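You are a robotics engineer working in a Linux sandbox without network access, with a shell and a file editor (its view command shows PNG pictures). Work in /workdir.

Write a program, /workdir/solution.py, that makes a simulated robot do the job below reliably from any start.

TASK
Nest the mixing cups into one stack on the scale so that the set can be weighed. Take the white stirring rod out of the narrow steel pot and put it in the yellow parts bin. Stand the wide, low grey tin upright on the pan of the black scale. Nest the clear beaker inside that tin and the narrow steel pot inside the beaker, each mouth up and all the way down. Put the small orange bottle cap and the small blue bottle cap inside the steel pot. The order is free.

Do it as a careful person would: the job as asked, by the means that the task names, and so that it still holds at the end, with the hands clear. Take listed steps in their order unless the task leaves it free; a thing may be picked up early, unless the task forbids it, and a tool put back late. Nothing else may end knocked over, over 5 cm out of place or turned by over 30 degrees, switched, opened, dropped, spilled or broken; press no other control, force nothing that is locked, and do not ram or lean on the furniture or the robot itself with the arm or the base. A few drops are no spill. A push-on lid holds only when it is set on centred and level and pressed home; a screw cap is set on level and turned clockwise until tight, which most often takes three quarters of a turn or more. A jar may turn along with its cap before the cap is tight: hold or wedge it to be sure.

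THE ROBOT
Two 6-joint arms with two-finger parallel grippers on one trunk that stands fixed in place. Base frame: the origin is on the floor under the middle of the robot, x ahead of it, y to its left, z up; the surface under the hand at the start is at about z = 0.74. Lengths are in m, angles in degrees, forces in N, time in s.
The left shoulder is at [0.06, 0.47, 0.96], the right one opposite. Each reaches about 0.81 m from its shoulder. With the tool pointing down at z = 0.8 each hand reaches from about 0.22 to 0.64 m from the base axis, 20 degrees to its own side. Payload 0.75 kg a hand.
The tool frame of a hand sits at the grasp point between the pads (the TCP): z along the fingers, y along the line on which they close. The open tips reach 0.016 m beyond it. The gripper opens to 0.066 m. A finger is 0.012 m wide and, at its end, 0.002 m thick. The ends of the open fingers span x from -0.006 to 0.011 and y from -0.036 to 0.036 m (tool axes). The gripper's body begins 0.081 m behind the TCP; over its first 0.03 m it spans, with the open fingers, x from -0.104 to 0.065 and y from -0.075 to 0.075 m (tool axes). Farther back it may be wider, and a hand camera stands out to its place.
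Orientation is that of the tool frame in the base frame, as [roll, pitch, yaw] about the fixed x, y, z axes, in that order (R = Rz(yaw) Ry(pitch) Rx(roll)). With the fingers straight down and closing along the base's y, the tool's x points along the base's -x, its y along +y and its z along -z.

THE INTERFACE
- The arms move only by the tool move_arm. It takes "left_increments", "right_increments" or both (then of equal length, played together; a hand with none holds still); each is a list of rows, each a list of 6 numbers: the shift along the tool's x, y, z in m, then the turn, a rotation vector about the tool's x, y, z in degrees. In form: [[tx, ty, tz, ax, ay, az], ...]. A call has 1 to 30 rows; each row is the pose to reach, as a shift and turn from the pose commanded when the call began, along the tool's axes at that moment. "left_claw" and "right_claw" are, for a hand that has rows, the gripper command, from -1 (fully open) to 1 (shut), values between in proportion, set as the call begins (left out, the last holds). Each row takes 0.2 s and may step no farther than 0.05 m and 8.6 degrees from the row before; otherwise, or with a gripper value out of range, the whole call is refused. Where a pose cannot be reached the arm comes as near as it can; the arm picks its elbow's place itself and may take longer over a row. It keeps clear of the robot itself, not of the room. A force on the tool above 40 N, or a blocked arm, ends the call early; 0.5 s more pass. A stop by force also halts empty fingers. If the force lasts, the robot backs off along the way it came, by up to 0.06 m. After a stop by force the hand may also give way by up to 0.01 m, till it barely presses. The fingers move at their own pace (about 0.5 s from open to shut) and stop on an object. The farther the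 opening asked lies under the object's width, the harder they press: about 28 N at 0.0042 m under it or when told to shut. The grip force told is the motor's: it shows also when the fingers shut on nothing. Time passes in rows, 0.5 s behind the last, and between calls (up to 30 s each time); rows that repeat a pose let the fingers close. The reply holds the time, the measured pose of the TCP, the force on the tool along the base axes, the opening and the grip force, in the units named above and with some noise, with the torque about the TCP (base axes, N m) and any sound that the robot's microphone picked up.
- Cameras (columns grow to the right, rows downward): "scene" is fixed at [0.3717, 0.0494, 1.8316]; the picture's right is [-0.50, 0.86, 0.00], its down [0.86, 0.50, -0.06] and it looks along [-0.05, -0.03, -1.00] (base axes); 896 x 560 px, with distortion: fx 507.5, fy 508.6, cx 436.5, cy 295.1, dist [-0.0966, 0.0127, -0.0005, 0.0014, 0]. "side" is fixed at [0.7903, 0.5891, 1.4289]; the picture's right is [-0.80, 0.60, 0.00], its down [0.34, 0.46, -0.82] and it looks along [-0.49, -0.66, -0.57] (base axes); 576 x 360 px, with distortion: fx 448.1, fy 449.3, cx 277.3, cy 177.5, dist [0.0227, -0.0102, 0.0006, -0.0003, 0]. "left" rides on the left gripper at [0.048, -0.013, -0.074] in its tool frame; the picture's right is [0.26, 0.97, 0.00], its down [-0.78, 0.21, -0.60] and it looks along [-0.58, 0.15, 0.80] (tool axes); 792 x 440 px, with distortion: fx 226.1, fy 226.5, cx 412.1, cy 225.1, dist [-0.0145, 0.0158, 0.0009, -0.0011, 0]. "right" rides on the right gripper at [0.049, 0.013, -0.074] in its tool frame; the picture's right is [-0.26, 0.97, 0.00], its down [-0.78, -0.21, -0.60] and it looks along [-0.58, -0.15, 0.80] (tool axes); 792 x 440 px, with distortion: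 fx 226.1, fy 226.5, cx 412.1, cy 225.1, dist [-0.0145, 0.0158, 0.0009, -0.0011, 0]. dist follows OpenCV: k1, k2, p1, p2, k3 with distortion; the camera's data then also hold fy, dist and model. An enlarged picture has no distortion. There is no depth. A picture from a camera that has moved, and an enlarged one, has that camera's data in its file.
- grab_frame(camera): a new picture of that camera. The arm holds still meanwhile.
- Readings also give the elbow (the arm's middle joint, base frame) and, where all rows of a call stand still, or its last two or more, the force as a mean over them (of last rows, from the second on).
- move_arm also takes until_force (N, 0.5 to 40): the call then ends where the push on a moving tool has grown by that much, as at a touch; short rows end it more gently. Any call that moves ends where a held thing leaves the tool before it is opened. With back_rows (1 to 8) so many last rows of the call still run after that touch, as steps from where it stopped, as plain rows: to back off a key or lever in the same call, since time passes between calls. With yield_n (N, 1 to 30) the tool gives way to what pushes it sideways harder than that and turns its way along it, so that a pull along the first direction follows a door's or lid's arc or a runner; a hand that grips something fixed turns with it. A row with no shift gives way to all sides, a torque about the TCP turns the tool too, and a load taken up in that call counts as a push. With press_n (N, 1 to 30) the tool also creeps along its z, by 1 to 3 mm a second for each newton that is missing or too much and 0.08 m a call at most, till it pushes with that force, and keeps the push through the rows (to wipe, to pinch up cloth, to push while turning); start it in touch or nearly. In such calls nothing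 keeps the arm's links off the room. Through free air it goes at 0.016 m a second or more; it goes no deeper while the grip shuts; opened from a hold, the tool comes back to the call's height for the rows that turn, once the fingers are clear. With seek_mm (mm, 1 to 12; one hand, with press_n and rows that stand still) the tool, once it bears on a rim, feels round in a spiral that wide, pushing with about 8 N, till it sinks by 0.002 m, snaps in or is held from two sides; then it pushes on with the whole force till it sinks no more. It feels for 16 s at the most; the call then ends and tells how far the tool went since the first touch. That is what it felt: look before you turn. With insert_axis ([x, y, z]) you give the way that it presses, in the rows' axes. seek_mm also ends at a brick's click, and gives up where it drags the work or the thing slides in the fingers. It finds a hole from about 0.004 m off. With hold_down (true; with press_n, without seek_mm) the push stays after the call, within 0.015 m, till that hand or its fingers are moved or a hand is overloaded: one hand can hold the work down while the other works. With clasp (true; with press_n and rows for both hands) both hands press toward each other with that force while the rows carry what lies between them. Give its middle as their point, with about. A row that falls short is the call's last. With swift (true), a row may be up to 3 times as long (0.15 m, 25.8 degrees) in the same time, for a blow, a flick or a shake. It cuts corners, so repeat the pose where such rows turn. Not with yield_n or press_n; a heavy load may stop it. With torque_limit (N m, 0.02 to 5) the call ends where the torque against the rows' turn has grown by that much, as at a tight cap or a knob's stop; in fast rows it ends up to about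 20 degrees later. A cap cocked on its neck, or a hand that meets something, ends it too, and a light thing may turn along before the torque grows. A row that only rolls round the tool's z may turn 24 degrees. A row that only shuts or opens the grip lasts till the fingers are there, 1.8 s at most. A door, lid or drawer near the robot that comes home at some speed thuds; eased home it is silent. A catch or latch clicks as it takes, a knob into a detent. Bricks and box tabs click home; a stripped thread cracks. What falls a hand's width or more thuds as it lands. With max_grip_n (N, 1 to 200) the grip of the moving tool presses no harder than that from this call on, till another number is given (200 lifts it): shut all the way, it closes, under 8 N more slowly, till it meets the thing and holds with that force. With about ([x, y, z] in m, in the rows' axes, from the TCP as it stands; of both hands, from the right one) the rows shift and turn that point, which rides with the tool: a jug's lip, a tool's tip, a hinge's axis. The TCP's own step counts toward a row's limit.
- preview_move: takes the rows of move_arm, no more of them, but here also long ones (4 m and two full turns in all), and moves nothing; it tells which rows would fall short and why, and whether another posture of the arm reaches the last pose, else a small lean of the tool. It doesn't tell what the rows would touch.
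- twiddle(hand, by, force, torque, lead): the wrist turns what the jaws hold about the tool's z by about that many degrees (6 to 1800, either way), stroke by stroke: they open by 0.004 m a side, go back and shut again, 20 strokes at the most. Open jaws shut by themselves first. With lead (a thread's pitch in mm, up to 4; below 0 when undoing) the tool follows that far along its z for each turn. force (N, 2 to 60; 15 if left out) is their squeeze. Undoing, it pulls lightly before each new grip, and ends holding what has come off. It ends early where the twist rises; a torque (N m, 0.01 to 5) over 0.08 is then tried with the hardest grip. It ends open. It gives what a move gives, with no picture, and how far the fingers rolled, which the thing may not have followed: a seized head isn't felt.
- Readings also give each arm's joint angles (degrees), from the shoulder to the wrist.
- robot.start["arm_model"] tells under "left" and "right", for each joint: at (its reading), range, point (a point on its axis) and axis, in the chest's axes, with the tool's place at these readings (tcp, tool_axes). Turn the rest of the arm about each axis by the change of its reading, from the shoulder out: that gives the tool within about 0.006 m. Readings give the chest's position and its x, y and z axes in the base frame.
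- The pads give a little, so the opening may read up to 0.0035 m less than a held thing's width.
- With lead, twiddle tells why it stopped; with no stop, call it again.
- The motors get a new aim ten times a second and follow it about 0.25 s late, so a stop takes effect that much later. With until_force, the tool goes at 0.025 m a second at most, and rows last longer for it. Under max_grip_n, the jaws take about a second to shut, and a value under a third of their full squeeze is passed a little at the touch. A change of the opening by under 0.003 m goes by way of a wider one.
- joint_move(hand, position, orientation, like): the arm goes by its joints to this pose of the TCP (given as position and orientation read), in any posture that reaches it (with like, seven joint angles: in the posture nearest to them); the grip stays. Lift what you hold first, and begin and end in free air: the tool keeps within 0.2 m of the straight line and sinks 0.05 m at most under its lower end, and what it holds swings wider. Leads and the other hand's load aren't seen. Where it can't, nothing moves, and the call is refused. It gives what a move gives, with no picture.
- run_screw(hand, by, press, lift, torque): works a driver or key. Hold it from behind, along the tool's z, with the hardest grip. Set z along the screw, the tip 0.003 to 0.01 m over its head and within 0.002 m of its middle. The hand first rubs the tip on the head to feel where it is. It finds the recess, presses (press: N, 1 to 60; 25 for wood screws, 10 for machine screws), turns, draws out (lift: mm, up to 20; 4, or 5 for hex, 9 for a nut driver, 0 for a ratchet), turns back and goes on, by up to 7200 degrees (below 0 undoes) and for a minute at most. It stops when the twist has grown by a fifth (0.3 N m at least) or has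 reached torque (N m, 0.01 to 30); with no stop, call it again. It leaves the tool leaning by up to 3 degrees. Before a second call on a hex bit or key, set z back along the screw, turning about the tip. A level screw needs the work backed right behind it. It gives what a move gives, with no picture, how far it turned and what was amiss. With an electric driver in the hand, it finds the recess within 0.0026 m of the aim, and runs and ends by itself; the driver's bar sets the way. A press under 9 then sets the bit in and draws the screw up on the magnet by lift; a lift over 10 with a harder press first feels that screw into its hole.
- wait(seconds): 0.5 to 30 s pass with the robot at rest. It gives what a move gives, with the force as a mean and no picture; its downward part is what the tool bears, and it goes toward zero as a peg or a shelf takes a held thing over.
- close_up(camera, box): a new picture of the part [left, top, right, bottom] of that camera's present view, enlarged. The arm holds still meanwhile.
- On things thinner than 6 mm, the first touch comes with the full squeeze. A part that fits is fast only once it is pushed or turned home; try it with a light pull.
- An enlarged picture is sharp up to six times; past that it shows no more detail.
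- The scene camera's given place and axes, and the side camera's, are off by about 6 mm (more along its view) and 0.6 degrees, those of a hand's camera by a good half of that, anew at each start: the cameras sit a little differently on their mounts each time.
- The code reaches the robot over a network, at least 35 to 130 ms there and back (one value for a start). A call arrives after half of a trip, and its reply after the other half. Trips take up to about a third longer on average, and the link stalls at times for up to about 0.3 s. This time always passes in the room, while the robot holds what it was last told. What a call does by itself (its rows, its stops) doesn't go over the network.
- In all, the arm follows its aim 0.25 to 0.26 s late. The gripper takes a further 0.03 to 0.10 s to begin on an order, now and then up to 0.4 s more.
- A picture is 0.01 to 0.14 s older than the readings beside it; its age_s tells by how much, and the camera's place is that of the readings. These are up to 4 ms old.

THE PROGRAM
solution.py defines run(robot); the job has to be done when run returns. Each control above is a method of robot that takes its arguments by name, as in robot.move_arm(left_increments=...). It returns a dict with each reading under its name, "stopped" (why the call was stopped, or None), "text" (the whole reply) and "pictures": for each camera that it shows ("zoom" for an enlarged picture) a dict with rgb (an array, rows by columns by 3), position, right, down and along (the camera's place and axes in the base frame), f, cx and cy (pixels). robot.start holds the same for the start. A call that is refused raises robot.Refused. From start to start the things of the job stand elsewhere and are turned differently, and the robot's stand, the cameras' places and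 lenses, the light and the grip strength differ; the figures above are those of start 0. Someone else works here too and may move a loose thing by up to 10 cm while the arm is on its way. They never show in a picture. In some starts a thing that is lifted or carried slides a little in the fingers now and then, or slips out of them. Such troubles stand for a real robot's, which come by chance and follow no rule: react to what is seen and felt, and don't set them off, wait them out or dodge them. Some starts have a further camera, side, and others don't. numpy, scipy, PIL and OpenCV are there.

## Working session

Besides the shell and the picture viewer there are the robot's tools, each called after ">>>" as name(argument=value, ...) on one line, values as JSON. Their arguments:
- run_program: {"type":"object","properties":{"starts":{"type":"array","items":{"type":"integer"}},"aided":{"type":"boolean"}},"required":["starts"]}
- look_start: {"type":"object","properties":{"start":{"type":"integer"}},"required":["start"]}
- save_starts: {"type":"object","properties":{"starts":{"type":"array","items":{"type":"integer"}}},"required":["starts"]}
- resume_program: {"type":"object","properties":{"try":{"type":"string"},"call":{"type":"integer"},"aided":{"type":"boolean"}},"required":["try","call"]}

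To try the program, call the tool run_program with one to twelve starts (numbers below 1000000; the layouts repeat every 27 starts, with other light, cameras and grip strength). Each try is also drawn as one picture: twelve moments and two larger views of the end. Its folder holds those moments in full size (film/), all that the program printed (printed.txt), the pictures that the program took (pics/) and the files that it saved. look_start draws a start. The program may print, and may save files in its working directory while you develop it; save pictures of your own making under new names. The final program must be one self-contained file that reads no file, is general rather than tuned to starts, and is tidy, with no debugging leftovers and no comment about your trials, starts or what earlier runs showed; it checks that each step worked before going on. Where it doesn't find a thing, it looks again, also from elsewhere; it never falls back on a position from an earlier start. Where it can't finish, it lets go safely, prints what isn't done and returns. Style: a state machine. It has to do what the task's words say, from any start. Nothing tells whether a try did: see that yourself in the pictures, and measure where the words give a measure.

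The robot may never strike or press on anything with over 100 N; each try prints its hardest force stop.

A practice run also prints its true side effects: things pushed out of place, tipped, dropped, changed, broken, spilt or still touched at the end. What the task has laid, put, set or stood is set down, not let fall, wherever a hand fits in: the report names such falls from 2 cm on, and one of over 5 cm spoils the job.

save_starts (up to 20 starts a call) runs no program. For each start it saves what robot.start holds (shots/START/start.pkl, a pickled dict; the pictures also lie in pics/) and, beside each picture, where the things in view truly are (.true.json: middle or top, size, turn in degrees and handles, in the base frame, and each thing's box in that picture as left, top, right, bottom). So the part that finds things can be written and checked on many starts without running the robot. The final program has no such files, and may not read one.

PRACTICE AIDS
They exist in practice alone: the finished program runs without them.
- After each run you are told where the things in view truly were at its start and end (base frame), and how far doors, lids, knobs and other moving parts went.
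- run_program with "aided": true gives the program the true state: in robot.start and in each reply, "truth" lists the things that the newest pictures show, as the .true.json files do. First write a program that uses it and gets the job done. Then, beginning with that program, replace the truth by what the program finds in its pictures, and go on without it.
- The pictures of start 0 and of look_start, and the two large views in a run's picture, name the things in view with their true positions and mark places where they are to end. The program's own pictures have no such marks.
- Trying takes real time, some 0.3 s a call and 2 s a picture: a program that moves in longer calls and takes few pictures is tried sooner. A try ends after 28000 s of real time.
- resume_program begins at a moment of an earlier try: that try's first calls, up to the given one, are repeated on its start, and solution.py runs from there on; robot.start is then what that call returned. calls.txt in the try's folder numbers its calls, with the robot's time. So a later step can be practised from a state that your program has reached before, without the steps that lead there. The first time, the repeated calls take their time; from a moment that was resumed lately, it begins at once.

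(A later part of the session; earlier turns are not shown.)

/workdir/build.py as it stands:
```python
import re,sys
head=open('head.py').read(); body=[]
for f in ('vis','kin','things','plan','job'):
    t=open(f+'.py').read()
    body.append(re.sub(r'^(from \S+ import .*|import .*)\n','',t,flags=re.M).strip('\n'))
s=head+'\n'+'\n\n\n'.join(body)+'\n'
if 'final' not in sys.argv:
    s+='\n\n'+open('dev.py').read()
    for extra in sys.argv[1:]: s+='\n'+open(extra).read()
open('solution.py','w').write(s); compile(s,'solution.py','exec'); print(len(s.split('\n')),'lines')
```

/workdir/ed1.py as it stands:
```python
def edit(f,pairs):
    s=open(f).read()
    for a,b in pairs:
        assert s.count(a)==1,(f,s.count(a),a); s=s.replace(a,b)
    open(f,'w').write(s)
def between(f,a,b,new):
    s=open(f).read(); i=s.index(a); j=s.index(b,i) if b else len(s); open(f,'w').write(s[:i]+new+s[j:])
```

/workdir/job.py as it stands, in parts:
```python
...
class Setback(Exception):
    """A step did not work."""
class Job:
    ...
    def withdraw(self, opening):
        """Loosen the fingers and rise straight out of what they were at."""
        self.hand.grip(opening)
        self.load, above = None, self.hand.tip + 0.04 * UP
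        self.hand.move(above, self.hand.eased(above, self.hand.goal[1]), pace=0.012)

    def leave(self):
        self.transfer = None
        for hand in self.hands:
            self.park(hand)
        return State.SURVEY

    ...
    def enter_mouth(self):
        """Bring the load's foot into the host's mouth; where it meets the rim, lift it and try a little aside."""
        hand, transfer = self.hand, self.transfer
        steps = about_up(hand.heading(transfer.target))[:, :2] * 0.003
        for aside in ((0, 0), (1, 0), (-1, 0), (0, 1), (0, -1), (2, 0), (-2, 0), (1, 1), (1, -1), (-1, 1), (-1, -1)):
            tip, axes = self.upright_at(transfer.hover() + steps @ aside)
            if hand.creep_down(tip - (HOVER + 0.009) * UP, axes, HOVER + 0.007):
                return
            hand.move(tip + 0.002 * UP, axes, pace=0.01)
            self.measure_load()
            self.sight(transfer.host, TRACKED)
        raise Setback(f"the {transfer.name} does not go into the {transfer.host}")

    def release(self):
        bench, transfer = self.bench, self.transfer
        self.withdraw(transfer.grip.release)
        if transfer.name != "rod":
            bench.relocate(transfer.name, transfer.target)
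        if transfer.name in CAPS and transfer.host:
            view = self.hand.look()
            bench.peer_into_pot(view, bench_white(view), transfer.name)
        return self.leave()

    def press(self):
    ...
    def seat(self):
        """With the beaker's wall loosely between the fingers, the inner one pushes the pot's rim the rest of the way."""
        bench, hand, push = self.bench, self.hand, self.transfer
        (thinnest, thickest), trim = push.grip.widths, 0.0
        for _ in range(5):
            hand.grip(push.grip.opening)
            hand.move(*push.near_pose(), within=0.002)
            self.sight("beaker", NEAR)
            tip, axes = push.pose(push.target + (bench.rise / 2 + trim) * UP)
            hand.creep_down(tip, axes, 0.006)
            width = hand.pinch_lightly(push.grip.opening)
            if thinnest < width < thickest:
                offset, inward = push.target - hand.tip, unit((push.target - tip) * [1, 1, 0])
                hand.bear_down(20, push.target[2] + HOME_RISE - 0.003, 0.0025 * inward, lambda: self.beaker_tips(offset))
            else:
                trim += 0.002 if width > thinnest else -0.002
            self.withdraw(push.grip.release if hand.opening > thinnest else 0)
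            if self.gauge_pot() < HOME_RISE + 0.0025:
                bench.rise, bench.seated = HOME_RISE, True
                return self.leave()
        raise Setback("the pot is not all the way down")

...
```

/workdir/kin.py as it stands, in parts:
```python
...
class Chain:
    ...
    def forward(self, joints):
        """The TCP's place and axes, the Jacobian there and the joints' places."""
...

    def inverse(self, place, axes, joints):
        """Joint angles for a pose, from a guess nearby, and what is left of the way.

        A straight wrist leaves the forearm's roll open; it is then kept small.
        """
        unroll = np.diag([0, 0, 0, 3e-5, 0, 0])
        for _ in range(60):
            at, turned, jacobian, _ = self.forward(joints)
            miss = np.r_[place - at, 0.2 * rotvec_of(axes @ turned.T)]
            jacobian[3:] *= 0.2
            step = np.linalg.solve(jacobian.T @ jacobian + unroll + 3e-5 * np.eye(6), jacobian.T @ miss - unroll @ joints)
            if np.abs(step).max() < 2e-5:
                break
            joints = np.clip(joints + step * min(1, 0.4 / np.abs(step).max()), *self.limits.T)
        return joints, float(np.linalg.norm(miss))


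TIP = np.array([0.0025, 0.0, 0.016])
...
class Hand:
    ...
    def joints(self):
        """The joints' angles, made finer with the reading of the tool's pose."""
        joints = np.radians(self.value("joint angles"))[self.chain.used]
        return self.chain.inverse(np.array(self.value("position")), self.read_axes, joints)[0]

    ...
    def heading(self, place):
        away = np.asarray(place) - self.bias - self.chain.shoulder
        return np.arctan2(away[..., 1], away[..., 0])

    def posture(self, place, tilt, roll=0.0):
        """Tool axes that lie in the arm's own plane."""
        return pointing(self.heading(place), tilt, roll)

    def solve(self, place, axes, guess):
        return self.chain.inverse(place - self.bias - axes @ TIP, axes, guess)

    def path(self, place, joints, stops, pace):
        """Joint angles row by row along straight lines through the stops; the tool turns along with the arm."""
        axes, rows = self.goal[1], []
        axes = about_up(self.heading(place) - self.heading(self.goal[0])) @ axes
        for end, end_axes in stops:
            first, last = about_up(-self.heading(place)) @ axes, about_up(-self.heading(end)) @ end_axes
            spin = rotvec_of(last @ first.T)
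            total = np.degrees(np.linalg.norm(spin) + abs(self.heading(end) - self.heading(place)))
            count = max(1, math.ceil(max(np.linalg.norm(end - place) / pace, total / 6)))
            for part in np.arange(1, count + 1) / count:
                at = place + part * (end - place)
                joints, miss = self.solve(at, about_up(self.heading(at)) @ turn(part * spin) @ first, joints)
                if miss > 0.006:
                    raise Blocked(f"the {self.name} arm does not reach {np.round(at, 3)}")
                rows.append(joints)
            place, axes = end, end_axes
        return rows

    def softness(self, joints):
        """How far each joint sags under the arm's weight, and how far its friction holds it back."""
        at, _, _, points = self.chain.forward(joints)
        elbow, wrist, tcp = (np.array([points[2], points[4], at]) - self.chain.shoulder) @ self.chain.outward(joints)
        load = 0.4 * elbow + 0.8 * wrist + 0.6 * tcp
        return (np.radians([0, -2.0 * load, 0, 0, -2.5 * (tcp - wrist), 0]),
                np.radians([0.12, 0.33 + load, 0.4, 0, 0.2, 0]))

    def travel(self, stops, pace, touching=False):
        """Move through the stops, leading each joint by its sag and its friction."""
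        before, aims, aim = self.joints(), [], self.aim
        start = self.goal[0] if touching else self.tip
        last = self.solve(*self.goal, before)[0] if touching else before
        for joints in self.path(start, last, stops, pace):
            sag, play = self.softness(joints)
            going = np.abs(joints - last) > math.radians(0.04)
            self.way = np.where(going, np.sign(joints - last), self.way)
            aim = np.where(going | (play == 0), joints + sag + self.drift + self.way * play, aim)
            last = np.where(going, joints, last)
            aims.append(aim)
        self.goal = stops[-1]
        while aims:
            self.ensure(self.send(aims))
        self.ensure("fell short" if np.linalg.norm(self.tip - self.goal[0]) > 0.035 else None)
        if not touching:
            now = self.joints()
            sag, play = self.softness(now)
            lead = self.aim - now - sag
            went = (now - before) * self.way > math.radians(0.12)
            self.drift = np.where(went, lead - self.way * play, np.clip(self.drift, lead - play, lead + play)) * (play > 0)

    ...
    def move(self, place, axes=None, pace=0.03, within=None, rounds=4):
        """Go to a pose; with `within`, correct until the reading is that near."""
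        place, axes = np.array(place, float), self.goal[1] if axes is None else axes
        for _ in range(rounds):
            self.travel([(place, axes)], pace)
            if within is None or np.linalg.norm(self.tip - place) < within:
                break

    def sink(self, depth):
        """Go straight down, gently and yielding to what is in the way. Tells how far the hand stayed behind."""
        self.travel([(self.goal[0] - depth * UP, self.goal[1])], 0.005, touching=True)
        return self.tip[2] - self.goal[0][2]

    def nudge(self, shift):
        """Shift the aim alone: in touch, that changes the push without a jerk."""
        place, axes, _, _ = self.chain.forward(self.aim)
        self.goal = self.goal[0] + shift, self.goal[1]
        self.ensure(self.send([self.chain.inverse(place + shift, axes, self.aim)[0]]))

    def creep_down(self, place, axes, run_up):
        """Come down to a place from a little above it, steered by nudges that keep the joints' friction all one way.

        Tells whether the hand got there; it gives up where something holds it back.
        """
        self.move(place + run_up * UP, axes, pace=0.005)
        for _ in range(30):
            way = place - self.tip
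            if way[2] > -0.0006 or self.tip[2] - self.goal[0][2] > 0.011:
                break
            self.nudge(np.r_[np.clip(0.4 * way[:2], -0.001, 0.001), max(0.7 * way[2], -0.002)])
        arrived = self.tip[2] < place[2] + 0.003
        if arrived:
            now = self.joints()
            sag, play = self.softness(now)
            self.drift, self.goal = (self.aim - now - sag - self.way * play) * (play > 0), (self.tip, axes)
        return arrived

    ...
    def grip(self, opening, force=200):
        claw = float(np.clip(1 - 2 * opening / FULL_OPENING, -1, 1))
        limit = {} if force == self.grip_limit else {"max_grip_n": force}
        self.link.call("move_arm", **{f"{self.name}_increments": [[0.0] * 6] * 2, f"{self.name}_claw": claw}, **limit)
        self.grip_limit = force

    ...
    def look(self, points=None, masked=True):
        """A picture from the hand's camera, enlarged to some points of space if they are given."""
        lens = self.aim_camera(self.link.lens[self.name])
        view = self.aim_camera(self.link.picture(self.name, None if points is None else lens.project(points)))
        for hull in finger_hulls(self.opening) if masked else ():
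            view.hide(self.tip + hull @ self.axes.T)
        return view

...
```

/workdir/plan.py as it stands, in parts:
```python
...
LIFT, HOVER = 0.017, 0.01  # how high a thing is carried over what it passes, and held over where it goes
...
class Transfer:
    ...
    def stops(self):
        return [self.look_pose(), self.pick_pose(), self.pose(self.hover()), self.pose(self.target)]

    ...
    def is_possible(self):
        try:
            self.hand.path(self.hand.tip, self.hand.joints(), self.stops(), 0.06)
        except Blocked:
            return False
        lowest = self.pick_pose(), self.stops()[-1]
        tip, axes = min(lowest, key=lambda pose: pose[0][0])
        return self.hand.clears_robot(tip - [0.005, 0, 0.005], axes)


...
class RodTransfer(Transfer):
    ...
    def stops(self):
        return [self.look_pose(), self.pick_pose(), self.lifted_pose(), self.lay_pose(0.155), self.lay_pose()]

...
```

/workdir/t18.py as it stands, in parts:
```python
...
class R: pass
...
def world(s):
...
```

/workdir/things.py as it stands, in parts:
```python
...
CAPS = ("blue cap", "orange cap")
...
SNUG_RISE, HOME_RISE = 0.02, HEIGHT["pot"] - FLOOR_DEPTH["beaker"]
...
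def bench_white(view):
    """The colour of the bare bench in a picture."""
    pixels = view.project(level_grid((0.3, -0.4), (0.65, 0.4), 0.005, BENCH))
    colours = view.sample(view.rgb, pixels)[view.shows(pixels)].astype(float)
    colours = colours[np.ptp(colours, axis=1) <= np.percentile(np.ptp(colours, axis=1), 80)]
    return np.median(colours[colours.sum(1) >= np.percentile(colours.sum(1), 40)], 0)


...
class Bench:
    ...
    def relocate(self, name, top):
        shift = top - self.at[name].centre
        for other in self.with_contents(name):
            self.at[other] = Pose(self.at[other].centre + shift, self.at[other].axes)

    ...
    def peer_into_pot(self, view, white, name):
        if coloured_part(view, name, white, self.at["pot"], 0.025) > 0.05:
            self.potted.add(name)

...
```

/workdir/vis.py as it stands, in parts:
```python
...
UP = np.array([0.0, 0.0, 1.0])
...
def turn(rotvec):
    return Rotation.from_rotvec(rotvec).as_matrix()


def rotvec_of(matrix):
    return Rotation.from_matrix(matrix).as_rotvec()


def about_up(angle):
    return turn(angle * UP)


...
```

View /workdir/v/a.png

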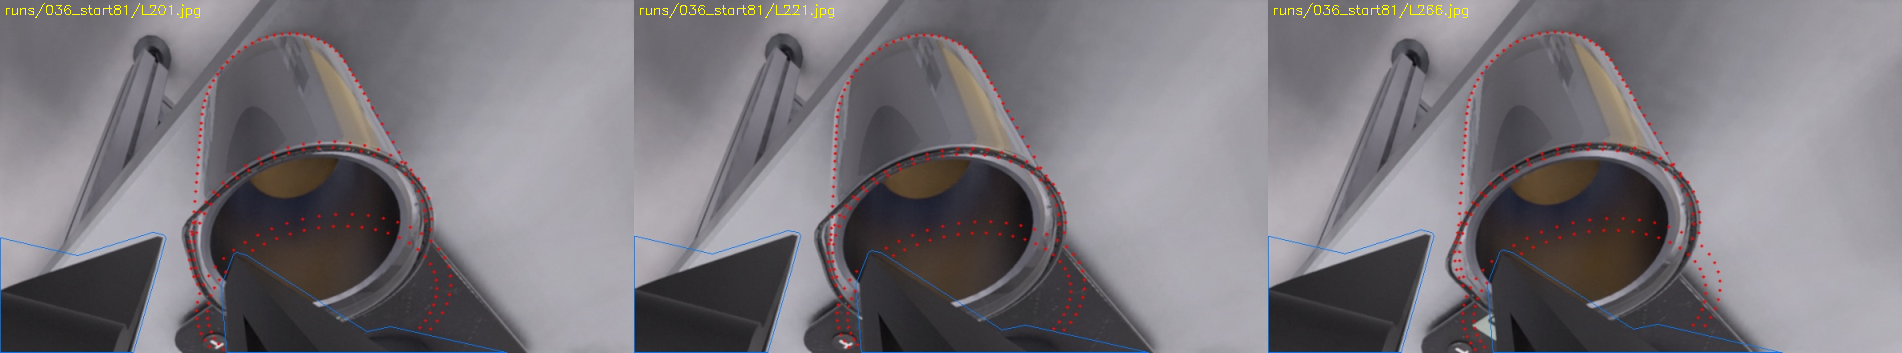

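```bash
cd /workdir && python - <<'E'
from ed1 import *
between('kin.py','    def inverse(','\n\nTIP = ','''    def inverse(self, place, axes, joints, roll=0.0):
        """Joint angles for a pose, from a guess nearby, and what is left of the way.

        With a straight wrist a slight lean would take a great roll of the forearm; that is then kept near `roll`.
        """
        for _ in range(60):
            at, turned, jacobian, _ = self.forward(joints)
            miss = np.r_[place - at, 0.2 * rotvec_of(axes @ turned.T)]
            jacobian[3:] *= 0.2
            steady = np.diag([0, 0, 0, 3e-5 + 0.002 * math.exp(-(joints[4] / 0.14) ** 2), 0, 0])
            step = np.linalg.solve(jacobian.T @ jacobian + steady + 3e-5 * np.eye(6),
                                   jacobian.T @ miss - steady @ (joints - roll))
            if np.abs(step).max() < 2e-5:
                break
            joints = np.clip(joints + step * min(1, 0.4 / np.abs(step).max()), *self.limits.T)
        return joints, float(np.linalg.norm(np.r_[miss[:3], 0.3 * miss[3:]]))
''')
edit('kin.py',[
('self.read_axes, joints)[0]','self.read_axes, joints, joints[3])[0]'),
('self.chain.inverse(place + shift, axes, self.aim)[0]','self.chain.inverse(place + shift, axes, self.aim, self.aim[3])[0]'),
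('def path(self, place, joints, stops, pace):','def path(self, place, joints, stops, pace, slack=0.006):'),
('if miss > 0.006:','if miss > slack:'),
('''        self.move(place + run_up * UP, axes, pace=0.005)
''','''        self.move(place + (run_up + 0.002) * UP, axes, pace=0.005)
        self.sink(0.002)
'''),
('''            now = self.joints()
            sag, play = self.softness(now)
            self.drift, self.goal = (self.aim - now - sag - self.way * play) * (play > 0), (self.tip, axes)
        return arrived
''','''            self.poise(axes)
        return arrived

    def poise(self, axes):
        """Take the present aim as the one that holds the hand where it is, on its way down."""
        now = self.joints()
        sag, play = self.softness(now)
        self.way = np.sign(self.solve(self.tip - 0.01 * UP, axes, now)[0] - self.solve(self.tip, axes, now)[0])
        self.drift, self.goal = (self.aim - now - sag - self.way * play) * (play > 0), (self.tip, axes)
'''),
])
edit('plan.py',[('self.stops(), 0.06)','self.stops(), 0.06, slack=0.003)')])
edit('job.py',[
('axes, HOVER + 0.007):','axes, HOVER + 0.011):'),
('''        self.withdraw(transfer.grip.release)
        if transfer.name != "rod":
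            bench.relocate(transfer.name, transfer.target)
        if transfer.name in CAPS and transfer.host:
            view = self.hand.look()
            bench.peer_into_pot(view, bench_white(view), transfer.name)
        return self.leave()
''','''        if transfer.host == "pot":
            self.drop_cap()
        else:
            self.withdraw(transfer.grip.release)
        if transfer.name != "rod":
            bench.relocate(transfer.name, transfer.target)
        return self.leave()

    def drop_cap(self):
        """Let the cap go inside the pot's mouth, which takes no more than the fingertips; they come out narrow again."""
        hand, transfer = self.hand, self.transfer
        hand.grip(transfer.grip.release)
        hand.grip(0.02)
        if hand.opening > 0.025:
            raise Setback(f"the {transfer.name} stays between the fingers")
        self.withdraw(0.02)
        view = hand.look()
        self.bench.peer_into_pot(view, bench_white(view), transfer.name)
'''),
('''        """With the beaker's wall loosely between the fingers, the inner one pushes the pot's rim the rest of the way."""''',
'''        """With the beaker's wall loosely between the fingers, the inner one pushes the pot's rim the rest of the way.

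        Each new attempt is at another place of the rim, since the beaker's spout may be in the way.
        """'''),
('''        for _ in range(5):
            hand.grip(push.grip.opening)
''','''        for attempt, yaw in enumerate((0, 25, -25, 12, -12)):
            push.yaw = math.radians(yaw)
            hand.grip(push.grip.opening)
'''),
('trim += 0.002 if width > thinnest else -0.002','trim += 0.001 if width > thinnest else -0.002'),
('< HOME_RISE + 0.0025:','< HOME_RISE + 0.0012 + 0.0004 * attempt:'),
])
E
python build.py && cat > t40.py <<'E'
from t18 import *
B,hands=world(1); h=hands[1]
for lean in (0,2,3.5):
  for tilt in (20,24,28,31,34,38):
    p=np.array([.296,-.2256,.798]); A=h.posture(p,tilt); A2=turn(about_up(h.heading(p))@[math.radians(lean),0,0])@A
    q=h.path(h.tip,h.joints(),[(p,A)],.04)[-1]; q2,m=h.solve(p,A2,q); at,R,_,_=h.chain.forward(q2)
    print(lean,tilt,np.degrees(q2).round(1),'miss %.4f'%m,'pos',((at+R@TIP-p)*1000).round(1),'ang %.1f'%np.degrees(np.linalg.norm(rotvec_of(R@A2.T))))
E
python t40.py; (python t18.py 0 14 > v/p1.txt & python t18.py 14 27 > v/p2.txt; wait; cat v/p1.txt v/p2.txt)
```

```text
2006 lines
0 20 [ 46.    7.6 138.   -0.   14.4  -0. ] miss 0.0000 pos [ 0. -0. -0.] ang 0.0
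0 24 [ 46.    6.9 141.1  -0.    8.1  -0. ] miss 0.0000 pos [ 0. -0. -0.] ang 0.0
0 28 [ 4.600e+01  6.500e+00  1.441e+02 -0.000e+00  1.400e+00 -1.000e-01] miss 0.0000 pos [ 0. -0. -0.] ang 0.0
0 31 [ 4.600e+01  6.600e+00  1.462e+02  0.000e+00 -3.700e+00 -1.000e-01] miss 0.0000 pos [ 0. -0. -0.] ang 0.0
0 34 [ 4.600e+01  6.900e+00  1.483e+02  0.000e+00 -9.100e+00 -1.000e-01] miss 0.0000 pos [ 0. -0. -0.] ang 0.0
0 38 [ 4.600e+01  7.800e+00  1.509e+02  0.000e+00 -1.660e+01 -1.000e-01] miss 0.0000 pos [ 0. -0. -0.] ang 0.0
2 20 [ 44.6   7.7 138.    8.9  14.6  -9.4] miss 0.0001 pos [-0.  0.  0.] ang 0.1
2 24 [ 45.4   6.9 141.    6.8   8.4  -6.5] miss 0.0014 pos [-0.4  0.4  0.3] ang 1.1
2 28 [ 46.2   6.5 144.1   0.6   1.5   0.4] miss 0.0024 pos [-0.8  0.8  0. ] ang 1.7
2 31 [ 46.1   6.6 146.3  -1.8  -3.9   2.9] miss 0.0023 pos [-0.9  0.8 -0.1] ang 1.5
2 34 [ 45.4   6.9 148.4  -7.   -9.5   7.5] miss 0.0014 pos [-0.6  0.5 -0.2] ang 0.9
2 38 [ 44.4   7.8 150.9  -8.6 -16.8   8.2] miss 0.0001 pos [-0.  0. -0.] ang 0.1
3.5 20 [ 43.5   7.7 137.9  15.5  15.1 -16.2] miss 0.0002 pos [-0.   0.1  0.1] ang 0.2
3.5 24 [ 44.7   6.9 140.7  13.7   9.2 -13.3] miss 0.0022 pos [-0.5  0.7  0.7] ang 1.6
3.5 28 [ 46.3   6.5 144.1   1.1   1.5   0.8] miss 0.0042 pos [-1.5  1.4  0.1] ang 2.9
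3.5 31 [ 46.2   6.7 146.4  -3.6  -4.3   5.4] miss 0.0040 pos [-1.6  1.4 -0.4] ang 2.7
3.5 34 [ 44.6   7.1 148.5 -13.9 -10.2  14.5] miss 0.0021 pos [-0.9  0.7 -0.6] ang 1.3
3.5 38 [ 43.2   7.9 150.9 -14.9 -17.2  14.2] miss 0.0002 pos [-0.1  0.1 -0.1] ang 0.1
 0 rod l c0.3 | tin r12+ 0.3 | blu l26 2.1 | ora l8 0.3 | bea>0.30,-0.01 r12+ 1.0 | pot l12- 0.0 | push l t12 | bea r16+ 0.2 S95 7s 
 1 rod l c1.5 | tin r28+ 4.2 | blu l12 0.0 | ora l10 0.1 | bea>0.33,0.00 r12+ 0.5 | pot l12- 0.0 | push l t12 | bea l28- 2.8 S74 8s 
 2 rod l c0.4 | tin r20+ 1.3 | blu l20 0.7 | ora l12 0.6 | bea>0.33,0.00 r12+ 0.8 | pot l12- 0.0 | push l t12 | bea r26+ 2.1 S104 7s 
 3 rod l c2.8 | tin r30+ 5.4 | blu l24 1.5 | ora l10 0.1 | bea>0.38,0.00 r12+ 1.1 | pot l12- 0.0 | push l t12 | bea r36+ 6.7 S113 8s 
 4 rod l c0.4 | tin r28+ 3.7 | blu l12 0.0 | ora l10 0.1 | bea>0.33,-0.04 r10+ 0.4 | pot l14- 0.1 | push l t12 | bea l28- 3.4 S59 7s 
 5 rod l c0.4 | tin r28- 3.9 | blu l12 0.0 | ora l10 0.1 | bea>0.28,-0.02 r10+ 0.4 | pot l12- 0.0 | push l t12 | bea l18- 0.4 S67 8s 
 6 rod l c2.1 | tin r18+ 1.1 | blu l22 1.1 | ora l10 0.1 | bea>0.33,-0.03 r16+ 0.7 | pot l12- 0.0 | push l t12 | bea r24+ 1.6 S102 7s 
 7 rod l c0.3 | tin r30+ 4.5 | blu l12 0.0 | ora l10 0.1 | bea>0.33,0.00 r12+ 0.9 | pot l12- 0.0 | push l t12 | bea l26- 2.6 S57 7s 
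 8 rod l c0.8 | tin r22+ 1.5 | blu>0.38,-0.08 r12 0.7 | blu l22 1.5 | ora l10 0.1 | bea>0.38,0.00 r12+ 1.0 | pot l12- 0.0 | push l t12 | bea r26+ 2.4 S104 6s 
 9 rod l c0.9 | tin r22+ 1.7 | blu l18 0.4 | ora l10 0.1 | bea>0.33,0.00 r12+ 0.7 | pot l12- 0.0 | push l t12 | bea r26+ 2.7 S104 7s 
10 rod l c2.0 | tin r20+ 1.1 | blu l16 0.2 | ora l10 0.1 | bea>0.32,0.00 r12+ 0.6 | pot l12- 0.0 | push l t12 | bea r24+ 1.8 S102 7s 
11 rod l c1.4 | tin r12+ 0.2 | blu r16 0.2 | ora r16 0.2 | bea>0.46,-0.35 r14+ 0.5 | pot r14+ 0.1 | push r t12 | bea r12+ 0.0 S93 7s 
12 rod l c2.1 | tin r18+ 0.7 | blu l30 3.9 | ora l10 0.1 | bea>0.35,0.00 r12+ 0.7 | pot l12- 0.0 | push l t12 | bea r22+ 1.3 S100 6s 
13 rod l c2.2 | tin r18+ 0.9 | blu l22 1.2 | ora l10 0.1 | bea>0.33,-0.03 r12+ 0.7 | pot l12- 0.0 | push l t12 | bea r24+ 1.5 S102 6s 
14 rod l c0.3 | tin r30+ 4.4 | blu l16 0.2 | ora l12y30 2.1 | bea>0.33,0.00 r12+ 0.6 | pot l12- 0.0 | push l t12 | bea l26- 2.7 S42 8s 
15 rod l c0.8 | tin r12+ 0.0 | blu r24 1.9 | ora l4 0.3 | bea>0.29,-0.02 r16+ 1.3 | pot l12- 0.0 | push l t12 | bea r14+ 0.0 S94 8s 
16 rod l c0.3 | tin>0.31,-0.10 r12+ 1.0 | tin l20- 0.7 | blu l20 0.7 | ora l12y30 2.1 | bea>0.33,-0.03 r12+ 0.4 | pot l12- 0.0 | push l t12 | bea l22- 1.3 S55 9s 
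17 rod l c0.8 | tin r18+ 0.7 | blu l28 3.5 | ora l12 0.0 | bea>0.34,0.00 r12+ 0.7 | pot l12- 0.0 | push l t12 | bea r22+ 1.1 S100 6s 
18 rod l c2.0 | tin r12+ 0.2 | blu r18 0.4 | ora l4 0.3 | bea>0.28,-0.05 r14+ 1.1 | pot l12- 0.0 | push l t12 | bea r12+ 0.0 S93 7s 
19 rod l c0.3 | tin r24+ 2.0 | blu l12 0.0 | ora l12 0.0 | bea>0.28,-0.02 r12+ 0.8 | pot l12- 0.0 | push l t12 | bea l22- 1.0 S100 7s 
20 rod l c0.3 | tin r20+ 1.7 | blu l12 0.0 | ora l12 0.0 | bea>0.28,-0.05 r12+ 0.5 | pot l12- 0.0 | push l t12 | bea l22- 1.2 S100 8s 
21 rod l c2.1 | tin r26+ 3.4 | blu l12 0.0 | ora l10 0.1 | bea>0.33,-0.03 r12+ 0.9 | pot l12- 0.0 | push l t12 | bea l30- 3.6 S76 7s 
22 rod l c2.0 | tin r14+ 0.4 | blu l28 2.8 | ora l12 0.1 | bea>0.32,0.00 r12+ 1.0 | pot l12- 0.0 | push l t12 | bea r20+ 0.7 S98 7s 
23 rod l c2.1 | tin r20+ 1.3 | blu l16 0.2 | ora l10 0.1 | bea>0.32,0.00 r12+ 0.5 | pot l12- 0.0 | push l t12 | bea r24+ 2.1 S102 7s 
24 rod l c2.1 | tin r28+ 3.7 | blu l28 2.9 | ora l10 0.5 | bea>0.38,0.00 r12+ 0.9 | pot l12- 0.0 | push l t12 | bea r32+ 5.0 S112 7s 
25 rod l c0.3 | tin r12+ 0.2 | blu l24 1.7 | ora l10y15 1.3 | bea>0.29,-0.02 r12+ 0.6 | pot l12- 0.0 | push l t12 | bea r14+ 0.0 S94 8s 
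26 rod l c4.4 | tin r30+ 3.9 | blu l26 2.2 | ora l10 0.1 | bea>0.38,0.00 r12+ 0.7 | pot l12- 0.0 | push l t12 | bea r34+ 5.6 S113 7s 
```

```bash
cd /workdir && ls && wc -l *.py | tail -80 && cat build.py
```

```text
__pycache__
build.py
dev.py
dv.py
e_all.py
e_floor.py
e_hold.py
e_hold2.py
e_hold3.py
e_hold4.py
e_hold5.py
e_hold6.py
e_jam.py
e_pinch.py
e_yaw.py
ed1.py
ex.py
head.py
job.py
kin.py
ld.py
lib.py
mont.py
nests.pkl
old
pics
plan.py
resume.txt
runs
shots
solution.py
start0
t1.py
t10.py
t11.py
t12.py
t13.py
t14.py
t15.py
t16.py
t17.py
t18.py
t19.py
t2.py
t20.py
t21.py
t22.py
t23.py
t24.py
t25.py
t26.py
t27.py
t28.py
t29.py
t3.py
t30.py
t31.py
t32.py
t33.py
t34.py
t35.py
t36.py
t37.py
t38.py
t39.py
t4.py
t40.py
t5.py
t6.py
t7.py
t8.py
t9.py
tab.py
tab2.py
things.py
v
vis.py
    10 build.py
   139 dev.py
    19 dv.py
    52 e_all.py
     6 e_floor.py
    29 e_hold.py
    27 e_hold2.py
    27 e_hold3.py
    27 e_hold4.py
    33 e_hold5.py
    29 e_hold6.py
    22 e_jam.py
    39 e_pinch.py
    25 e_yaw.py
     7 ed1.py
    77 ex.py
     8 head.py
   375 job.py
   349 kin.py
    16 ld.py
    67 lib.py
    11 mont.py
   313 plan.py
  2005 solution.py
    16 t1.py
    26 t10.py
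    15 t11.py
    27 t12.py
     5 t13.py
    17 t14.py
    14 t15.py
    19 t16.py
    13 t17.py
    27 t18.py
    14 t19.py
    20 t2.py
    15 t20.py
    17 t21.py
    18 t22.py
     7 t23.py
    26 t24.py
    14 t25.py
    29 t26.py
    10 t27.py
     7 t28.py
    30 t29.py
    44 t3.py
    19 t30.py
    14 t31.py
     8 t32.py
    32 t33.py
    15 t34.py
    12 t35.py
    10 t36.py
    17 t37.py
    10 t38.py
    17 t39.py
    21 t4.py
     7 t40.py
    12 t5.py
    13 t6.py
    20 t7.py
    30 t8.py
     9 t9.py
    14 tab.py
    12 tab2.py
   424 things.py
   398 vis.py
  5256 total
import re,sys
head=open('head.py').read(); body=[]
for f in ('vis','kin','things','plan','job'):
    t=open(f+'.py').read()
    body.append(re.sub(r'^(from \S+ import .*|import .*)\n','',t,flags=re.M).strip('\n'))
s=head+'\n'+'\n\n\n'.join(body)+'\n'
if 'final' not in sys.argv:
    s+='\n\n'+open('dev.py').read()
    for extra in sys.argv[1:]: s+='\n'+open(extra).read()
open('solution.py','w').write(s); compile(s,'solution.py','exec'); print(len(s.split('\n')),'lines')
```

```bash
cd /workdir && cat job.py
```

```text
from plan import *

State = Enum("State", "SURVEY PLAN APPROACH GRASP CARRY ALIGN LOWER RELEASE PRESS SEAT RECOVER FINISH")
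PARKS = ((0.27, 0.39, 1.08), (0.2, 0.6, 1.12))
LOOKOUT = (0.3, 0.2, 1.06)
SPREAD = 0.044  # the opening at which both fingers bear on the inside of the pot's rim

# How far from its known pose a hand's camera may see a thing: sideways, in height, and in lean.
Leeway = namedtuple("Leeway", "side height lean")
FIRST, USUAL, CARRIED = Leeway(0.035, 0.02, 7), Leeway(0.02, 0.008, 4), Leeway(0.014, 0.007, 4)
GAUGED, NEAR, TRACKED = Leeway(0.02, 0.005, 4), Leeway(0.008, 0.005, 3), Leeway(0.006, 0.002, 0)


class Setback(Exception):
    """A step did not work."""


class Job:
    """The state machine. Each state does its step, checks it and names the next state."""

    def __init__(self, robot):
        self.link = Link(robot)
        self.hands = [Hand(self.link, "left"), Hand(self.link, "right")]
        self.bench = Bench()
        self.planner = Planner(self.bench, self.hands)
        self.corrections = {hand: [] for hand in self.hands}
        self.transfer = self.hand = self.load = None
        self.trail, self.setbacks, self.searches = [], 0, Counter()

    def run(self):
        for hand in self.hands:
            self.park(hand)
            hand.calibrate()
        state = State.SURVEY
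        while state is not State.FINISH:
            try:
                state = getattr(self, state.name.lower())()
            except (Setback, Blocked, self.link.robot.Refused) as trouble:
                print(f"{state.name.lower()}: {trouble}")
                self.setbacks += 1
                state = State.RECOVER if self.setbacks < 30 else State.FINISH
        self.finish()

    # Looking

    def fixed_camera(self, name):
        def look(points=None):
            view = self.link.picture(name, None if points is None else self.link.lens[name].project(points))
            for hand in self.hands:
                for hull in hand.hulls():
                    view.hide(hull)
            return view
        return look

    def other_cameras(self):
        """Further views of the bench: with the arms elsewhere, from the side, and from each hand."""
        for hand in self.hands:
            self.park(hand, PARKS[1])
        yield self.fixed_camera("scene")
        if "side" in self.link.lens:
            yield self.fixed_camera("side")
        for hand in self.hands:
            self.park(hand)
            self.park(hand, LOOKOUT)
            yield hand.look
            self.park(hand)

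    def held_pose(self):
        return Pose(self.hand.tip + self.hand.axes @ self.load.centre, self.hand.axes @ self.load.axes)

    def hold(self, pose):
        self.load = Pose(self.hand.axes.T @ (pose.centre - self.hand.tip), self.hand.axes.T @ pose.axes)

    def sight(self, name, leeway):
        """Find a standing thing with the working hand's camera and set the hand right by it."""
        bench, known = self.bench, self.bench.at[name]
        view = self.hand.look(bench.around(bench.shape(name), known, min(leeway.side, 0.02) + 0.004))
        if self.load:
            view.hide(self.held_pose().points(SHAPES[self.transfer.name].corners), 8)
        found = bench.fit(view, name, [leeway.side, leeway.side, leeway.height], leeway.lean * (name in VESSELS))
        if found.support > 0.5 and found.seen > 0.15:
            self.hand.anchor(view, found, known)
        elif leeway is not TRACKED or found.seen > 0.4:
            raise Setback(f"the {name} is not where it was seen")

    def gauge_pot(self):
        """Go and see how far the pot's rim stands over the beaker's."""
        self.hand.move(*self.transfer.look_pose(), within=0.003)
        self.sight("beaker", GAUGED)
        return self.bench.rise

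    def check_grip(self):
        low, high = self.transfer.grip.widths
        if not low < self.hand.opening < high:
            raise Setback(f"the {self.transfer.name} is not held as it should be")

    def measure_load(self):
        """See how the vessel hangs in the fingers now."""
        self.check_grip()
        name, host, guess = self.transfer.name, self.transfer.host, self.held_pose()
        if name in VESSELS:
            shape = self.bench.shape(name)
            view = self.hand.look(self.bench.around(shape, guess, 0.015))
            if host in VESSELS:
                view.hide_loop(self.bench.at[host].points(SHAPES[host].rim), 0.006)
            found = best_of([polish(view, shape, guess, guess, [0.0005] * 3, 0.5), locate(view, shape, guess, [0.005] * 3, 7)])
            if found.support < 0.65:
                found = best_of([found, locate(view, shape, guess, [0.012] * 3, 18)])
            if found.support < 0.45:
                raise Setback(f"the {name} is not to be made out in the fingers")
            self.hold(found)
            if angle_between(found.axis, UP) > 14 or (found.centre - self.hand.tip) @ found.axis < 0.004:
                raise Setback(f"the {name} has slid in the fingers")

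    # Moving

    def park(self, hand, place=PARKS[0]):
        """Rise clear of the things and go where the cameras see the bench."""
        place = np.array(place) * [1, 1 if hand.name == "left" else -1, 1] + hand.bias
        hand.travel([(ceiling(hand, *hand.goal), hand.goal[1]), (place, hand.posture(place, 0))], 0.04)

    def come_to(self, pose, name):
        """Come down to a pose that has a thing in view, and make sure that the thing has stayed in its place."""
        hand, earlier, before = self.hand, self.corrections[self.hand], self.hand.bias
        hand.travel([(ceiling(hand, *pose), pose[1]), pose], 0.04)
        self.sight(name, USUAL if earlier else FIRST)
        if earlier and np.linalg.norm(hand.bias - before) > 0.014 and not self.planner.failures[self.planner.goal]:
            raise Setback(f"the {name} seems to have been moved")
        earlier.append(np.r_[hand.bias, rotvec_of(hand.skew)])

    def upright_at(self, top):
        """The tool's pose that holds the load upright, or as nearly so as the arm can, with its foot under a place."""
        hand, height, tip = self.hand, HEIGHT[self.transfer.name], top
        for _ in range(4):
            axes = self.transfer.attitude(tip)
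            axes = hand.eased(tip, swing(axes @ hand.skew @ self.load.axis, UP) @ axes)
            tip = top - height * UP - axes @ hand.skew @ (self.load.centre - height * self.load.axis)
        return tip, axes

    def carry_through(self, stops):
        self.trail += [(tip - self.hand.bias, axes) for tip, axes in stops]
        self.hand.travel(stops, 0.02)
        self.check_grip()

    def touch_down(self, gap):
        """Sink until the load bears on what lies about `gap` under it."""
        name = self.transfer.name
        if not any(self.hand.sink(depth) > 0.003 for depth in (gap + 0.005, 0.005, 0.005, 0.005)):
            raise Setback(f"nothing bears the {name}")
        if self.held_pose().centre[2] > self.transfer.target[2] + 0.012:
            raise Setback(f"the {name} does not go all the way down")

    def withdraw(self, opening):
        """Loosen the fingers and rise straight out of what they were at."""
        self.hand.grip(opening)
        self.load, above = None, self.hand.tip + 0.04 * UP
        self.hand.move(above, self.hand.eased(above, self.hand.goal[1]), pace=0.012)

    def leave(self):
        self.transfer = None
        for hand in self.hands:
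            self.park(hand)
        return State.SURVEY

    # States

    def survey(self):
        self.bench.survey(self.fixed_camera("scene"), afresh=True)
        self.searches.update(self.bench.missing())
        if any(self.searches[name] < 4 for name in self.bench.missing()):
            for camera in self.other_cameras():
                self.bench.survey(camera, afresh=False)
                if not self.bench.missing():
                    break
            for hand in self.hands:
                self.park(hand)
        return State.PLAN

    def plan(self):
        borrowed = [np.r_[seen[:3], 0, 0, 0] for seen in sum(self.corrections.values(), [])] or [np.zeros(6)]
        for hand in self.hands:
            usual = np.median(self.corrections[hand] or borrowed, 0)
            hand.rebase(usual[:3], turn(usual[3:]))
        self.transfer = self.planner.next() if self.setbacks < 24 else None
        if not self.transfer:
            return State.FINISH
        self.hand = self.transfer.hand
        return State.PRESS if isinstance(self.transfer, Push) else State.APPROACH

    def approach(self):
        hand, transfer = self.hand, self.transfer
        mark = "pot" if transfer.name == "rod" and transfer.leans else transfer.name
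        hand.grip(transfer.grip.opening)
        self.come_to(transfer.look_pose(), mark)
        hand.move(*transfer.near_pose(), within=0.002)
        if mark == transfer.name:
            self.sight(mark, NEAR)
        return State.GRASP

    def grasp(self):
        hand, transfer = self.hand, self.transfer
        hand.move(*transfer.pick_pose(), pace=0.01, within=0.0015)
        self.hold(transfer.source)
        self.trail = [(hand.goal[0] - hand.bias, hand.goal[1])]
        hand.grip(0)
        self.check_grip()
        if transfer.name == "rod":
            self.carry_through([transfer.lifted_pose()])
        else:
            self.carry_through([(hand.goal[0] + LIFT * UP, hand.goal[1])])
            self.measure_load()
        return State.CARRY

    def carry(self):
        hand, transfer = self.hand, self.transfer
        if transfer.name == "rod":
            over = transfer.lay_pose(0.155)
            self.carry_through([(np.r_[hand.goal[0][:2], max(hand.goal[0][2], over[0][2] + 0.04)], hand.goal[1]),
                                (over[0] + 0.04 * UP, over[1]), over])
        else:
            way = transfer.route(transfer.source.centre + LIFT * UP, transfer.stations()[0])
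            self.carry_through([self.upright_at(top) for top in way])
        return State.ALIGN

    def align(self):
        """Check on the host. A vessel is measured from beside it, then followed while the load moves over its mouth."""
        transfer = self.transfer
        if transfer.host in ("scale", "bin") and self.bench.has_moved(self.fixed_camera("scene")(), transfer.host):
            raise Setback(f"the {transfer.host} is not where it was seen")
        self.measure_load()
        if transfer.host in VESSELS:
            self.sight(transfer.host, CARRIED)
            for station in transfer.stations()[1:]:
                self.carry_through([self.upright_at(station)])
                self.measure_load()
                self.sight(transfer.host, TRACKED)
        return State.LOWER

    def lower(self):
        hand, transfer = self.hand, self.transfer
        if transfer.name == "rod":
            hand.move(*transfer.lay_pose(0.008), pace=0.02)
            hand.sink(0.008)
        elif transfer.host in VESSELS:
            self.enter_mouth()
            depth = self.held_pose().centre[2] - transfer.target[2]
            if transfer.name in CAPS:
                hand.sink(depth)
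            elif any(hand.sink((depth - 0.008) / 4) > 0.007 for _ in range(4)):
                raise Setback(f"the {transfer.name} sticks in the {transfer.host}")
            else:
                self.touch_down(0.008)
        else:
            hand.move(*self.upright_at(transfer.hover()), pace=0.015, within=0.003)
            self.touch_down(HOVER)
        self.check_grip()
        return State.RELEASE

    def enter_mouth(self):
        """Bring the load's foot into the host's mouth; where it meets the rim, lift it and try a little aside."""
        hand, transfer = self.hand, self.transfer
        steps = about_up(hand.heading(transfer.target))[:, :2] * 0.003
        for aside in ((0, 0), (1, 0), (-1, 0), (0, 1), (0, -1), (2, 0), (-2, 0), (1, 1), (1, -1), (-1, 1), (-1, -1)):
            tip, axes = self.upright_at(transfer.hover() + steps @ aside)
            if hand.creep_down(tip - (HOVER + 0.009) * UP, axes, HOVER + 0.011):
                return
            hand.move(tip + 0.002 * UP, axes, pace=0.01)
            self.measure_load()
            self.sight(transfer.host, TRACKED)
        raise Setback(f"the {transfer.name} does not go into the {transfer.host}")

    def release(self):
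        bench, transfer = self.bench, self.transfer
        if transfer.host == "pot":
            self.drop_cap()
        else:
            self.withdraw(transfer.grip.release)
        if transfer.name != "rod":
            bench.relocate(transfer.name, transfer.target)
        return self.leave()

    def drop_cap(self):
        """Let the cap go inside the pot's mouth, which takes no more than the fingertips; they come out narrow again."""
        hand, transfer = self.hand, self.transfer
        hand.grip(transfer.grip.release)
        hand.grip(0.02)
        if hand.opening > 0.025:
            raise Setback(f"the {transfer.name} stays between the fingers")
        self.withdraw(0.02)
        view = hand.look()
        self.bench.peer_into_pot(view, bench_white(view), transfer.name)

    def press(self):
        """The pot is a close fit and slides down only under a steady push: spread fingers bear inside its rim."""
        bench, hand, push = self.bench, self.hand, self.transfer
        hand.grip(SPREAD)
        self.come_to(push.middle_pose(0.065, 0.015 + 0.001 * push.tilt), "beaker")
        if bench.rise > -0.003:
            hand.move(*push.middle_pose(max(bench.rise, 0) + 0.015), within=0.002)
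            self.sight("beaker", NEAR)
            hand.move(*push.middle_pose(bench.rise - 0.002), pace=0.01, within=0.0015)
            hand.bear_down(22, push.target[2] - 0.024)
        self.withdraw(push.grip.opening)
        if self.gauge_pot() > -0.002:
            raise Setback("the pot does not slide down the beaker")
        return State.SEAT

    def seat(self):
        """With the beaker's wall loosely between the fingers, the inner one pushes the pot's rim the rest of the way.

        Each new attempt is at another place of the rim, since the beaker's spout may be in the way.
        """
        bench, hand, push = self.bench, self.hand, self.transfer
        (thinnest, thickest), trim = push.grip.widths, 0.0
        for attempt, yaw in enumerate((0, 25, -25, 12, -12)):
            push.yaw = math.radians(yaw)
            hand.grip(push.grip.opening)
            hand.move(*push.near_pose(), within=0.002)
            self.sight("beaker", NEAR)
            tip, axes = push.pose(push.target + (bench.rise / 2 + trim) * UP)
            hand.creep_down(tip, axes, 0.006)
            width = hand.pinch_lightly(push.grip.opening)
            if thinnest < width < thickest:
                offset, inward = push.target - hand.tip, unit((push.target - tip) * [1, 1, 0])
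                hand.bear_down(20, push.target[2] + HOME_RISE - 0.003, 0.0025 * inward, lambda: self.beaker_tips(offset))
            else:
                trim += 0.001 if width > thinnest else -0.002
            self.withdraw(push.grip.release if hand.opening > thinnest else 0)
            if self.gauge_pot() < HOME_RISE + 0.0012 + 0.0004 * attempt:
                bench.rise, bench.seated = HOME_RISE, True
                return self.leave()
        raise Setback("the pot is not all the way down")

    def beaker_tips(self, offset):
        """Whether the beaker, whose mouth lies at an offset from the fingertips, begins to lean under their push."""
        guess = Pose(np.r_[(self.hand.tip + offset)[:2], self.transfer.target[2]])
        found = locate(self.hand.look(self.bench.around(GLASS, guess, 0.015)), GLASS, guess, [0.005] * 3, 10)
        return found.support < 0.4 or angle_between(found.axis, UP) > 5

    def recover(self):
        """Put down what is still held and get out of the way."""
        transfer = self.transfer
        if transfer:
            self.planner.note_failure(transfer)
        if self.load:
            self.put_back()
        if self.load or isinstance(transfer, Push):
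            self.withdraw(transfer.grip.release)
        return self.leave()

    def put_back(self):
        """Take the load back over the way it came and down until it is borne; each failed call leaves less to try."""
        hand, transfer, trail = self.hand, self.transfer, self.trail
        self.trail = None if not trail else []
        if trail is None or hand.opening < transfer.grip.widths[0]:
            return
        if len(trail) > 1:
            stops = [hand.goal] + [(tip + hand.bias, axes) for tip, axes in trail[:0:-1]]
            level = max(tip[2] for tip, _ in stops) + 0.01
            stops = [(np.r_[tip[:2], level], axes) for tip, axes in stops] + stops[-1:]
            hand.travel([(tip, hand.eased(tip, axes)) for tip, axes in stops], 0.02)
            self.measure_load()
            hand.move(*(self.upright_at(transfer.source.centre + HOVER * UP) if transfer.name != "rod" else transfer.pick_pose()),
                      pace=0.015)
        for _ in range(4 if trail else 30):
            if hand.sink(0.006) > 0.003:
                break

    def finish(self):
        undone = [f"the {name} is not in its place ({host})" for name, host in HOST.items() if not self.bench.is_done(name)]
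        print("Not done: " + "; ".join(undone) + "." if undone else "Done: the cups are nested on the scale.")


def run(robot):
    Job(robot).run()
```

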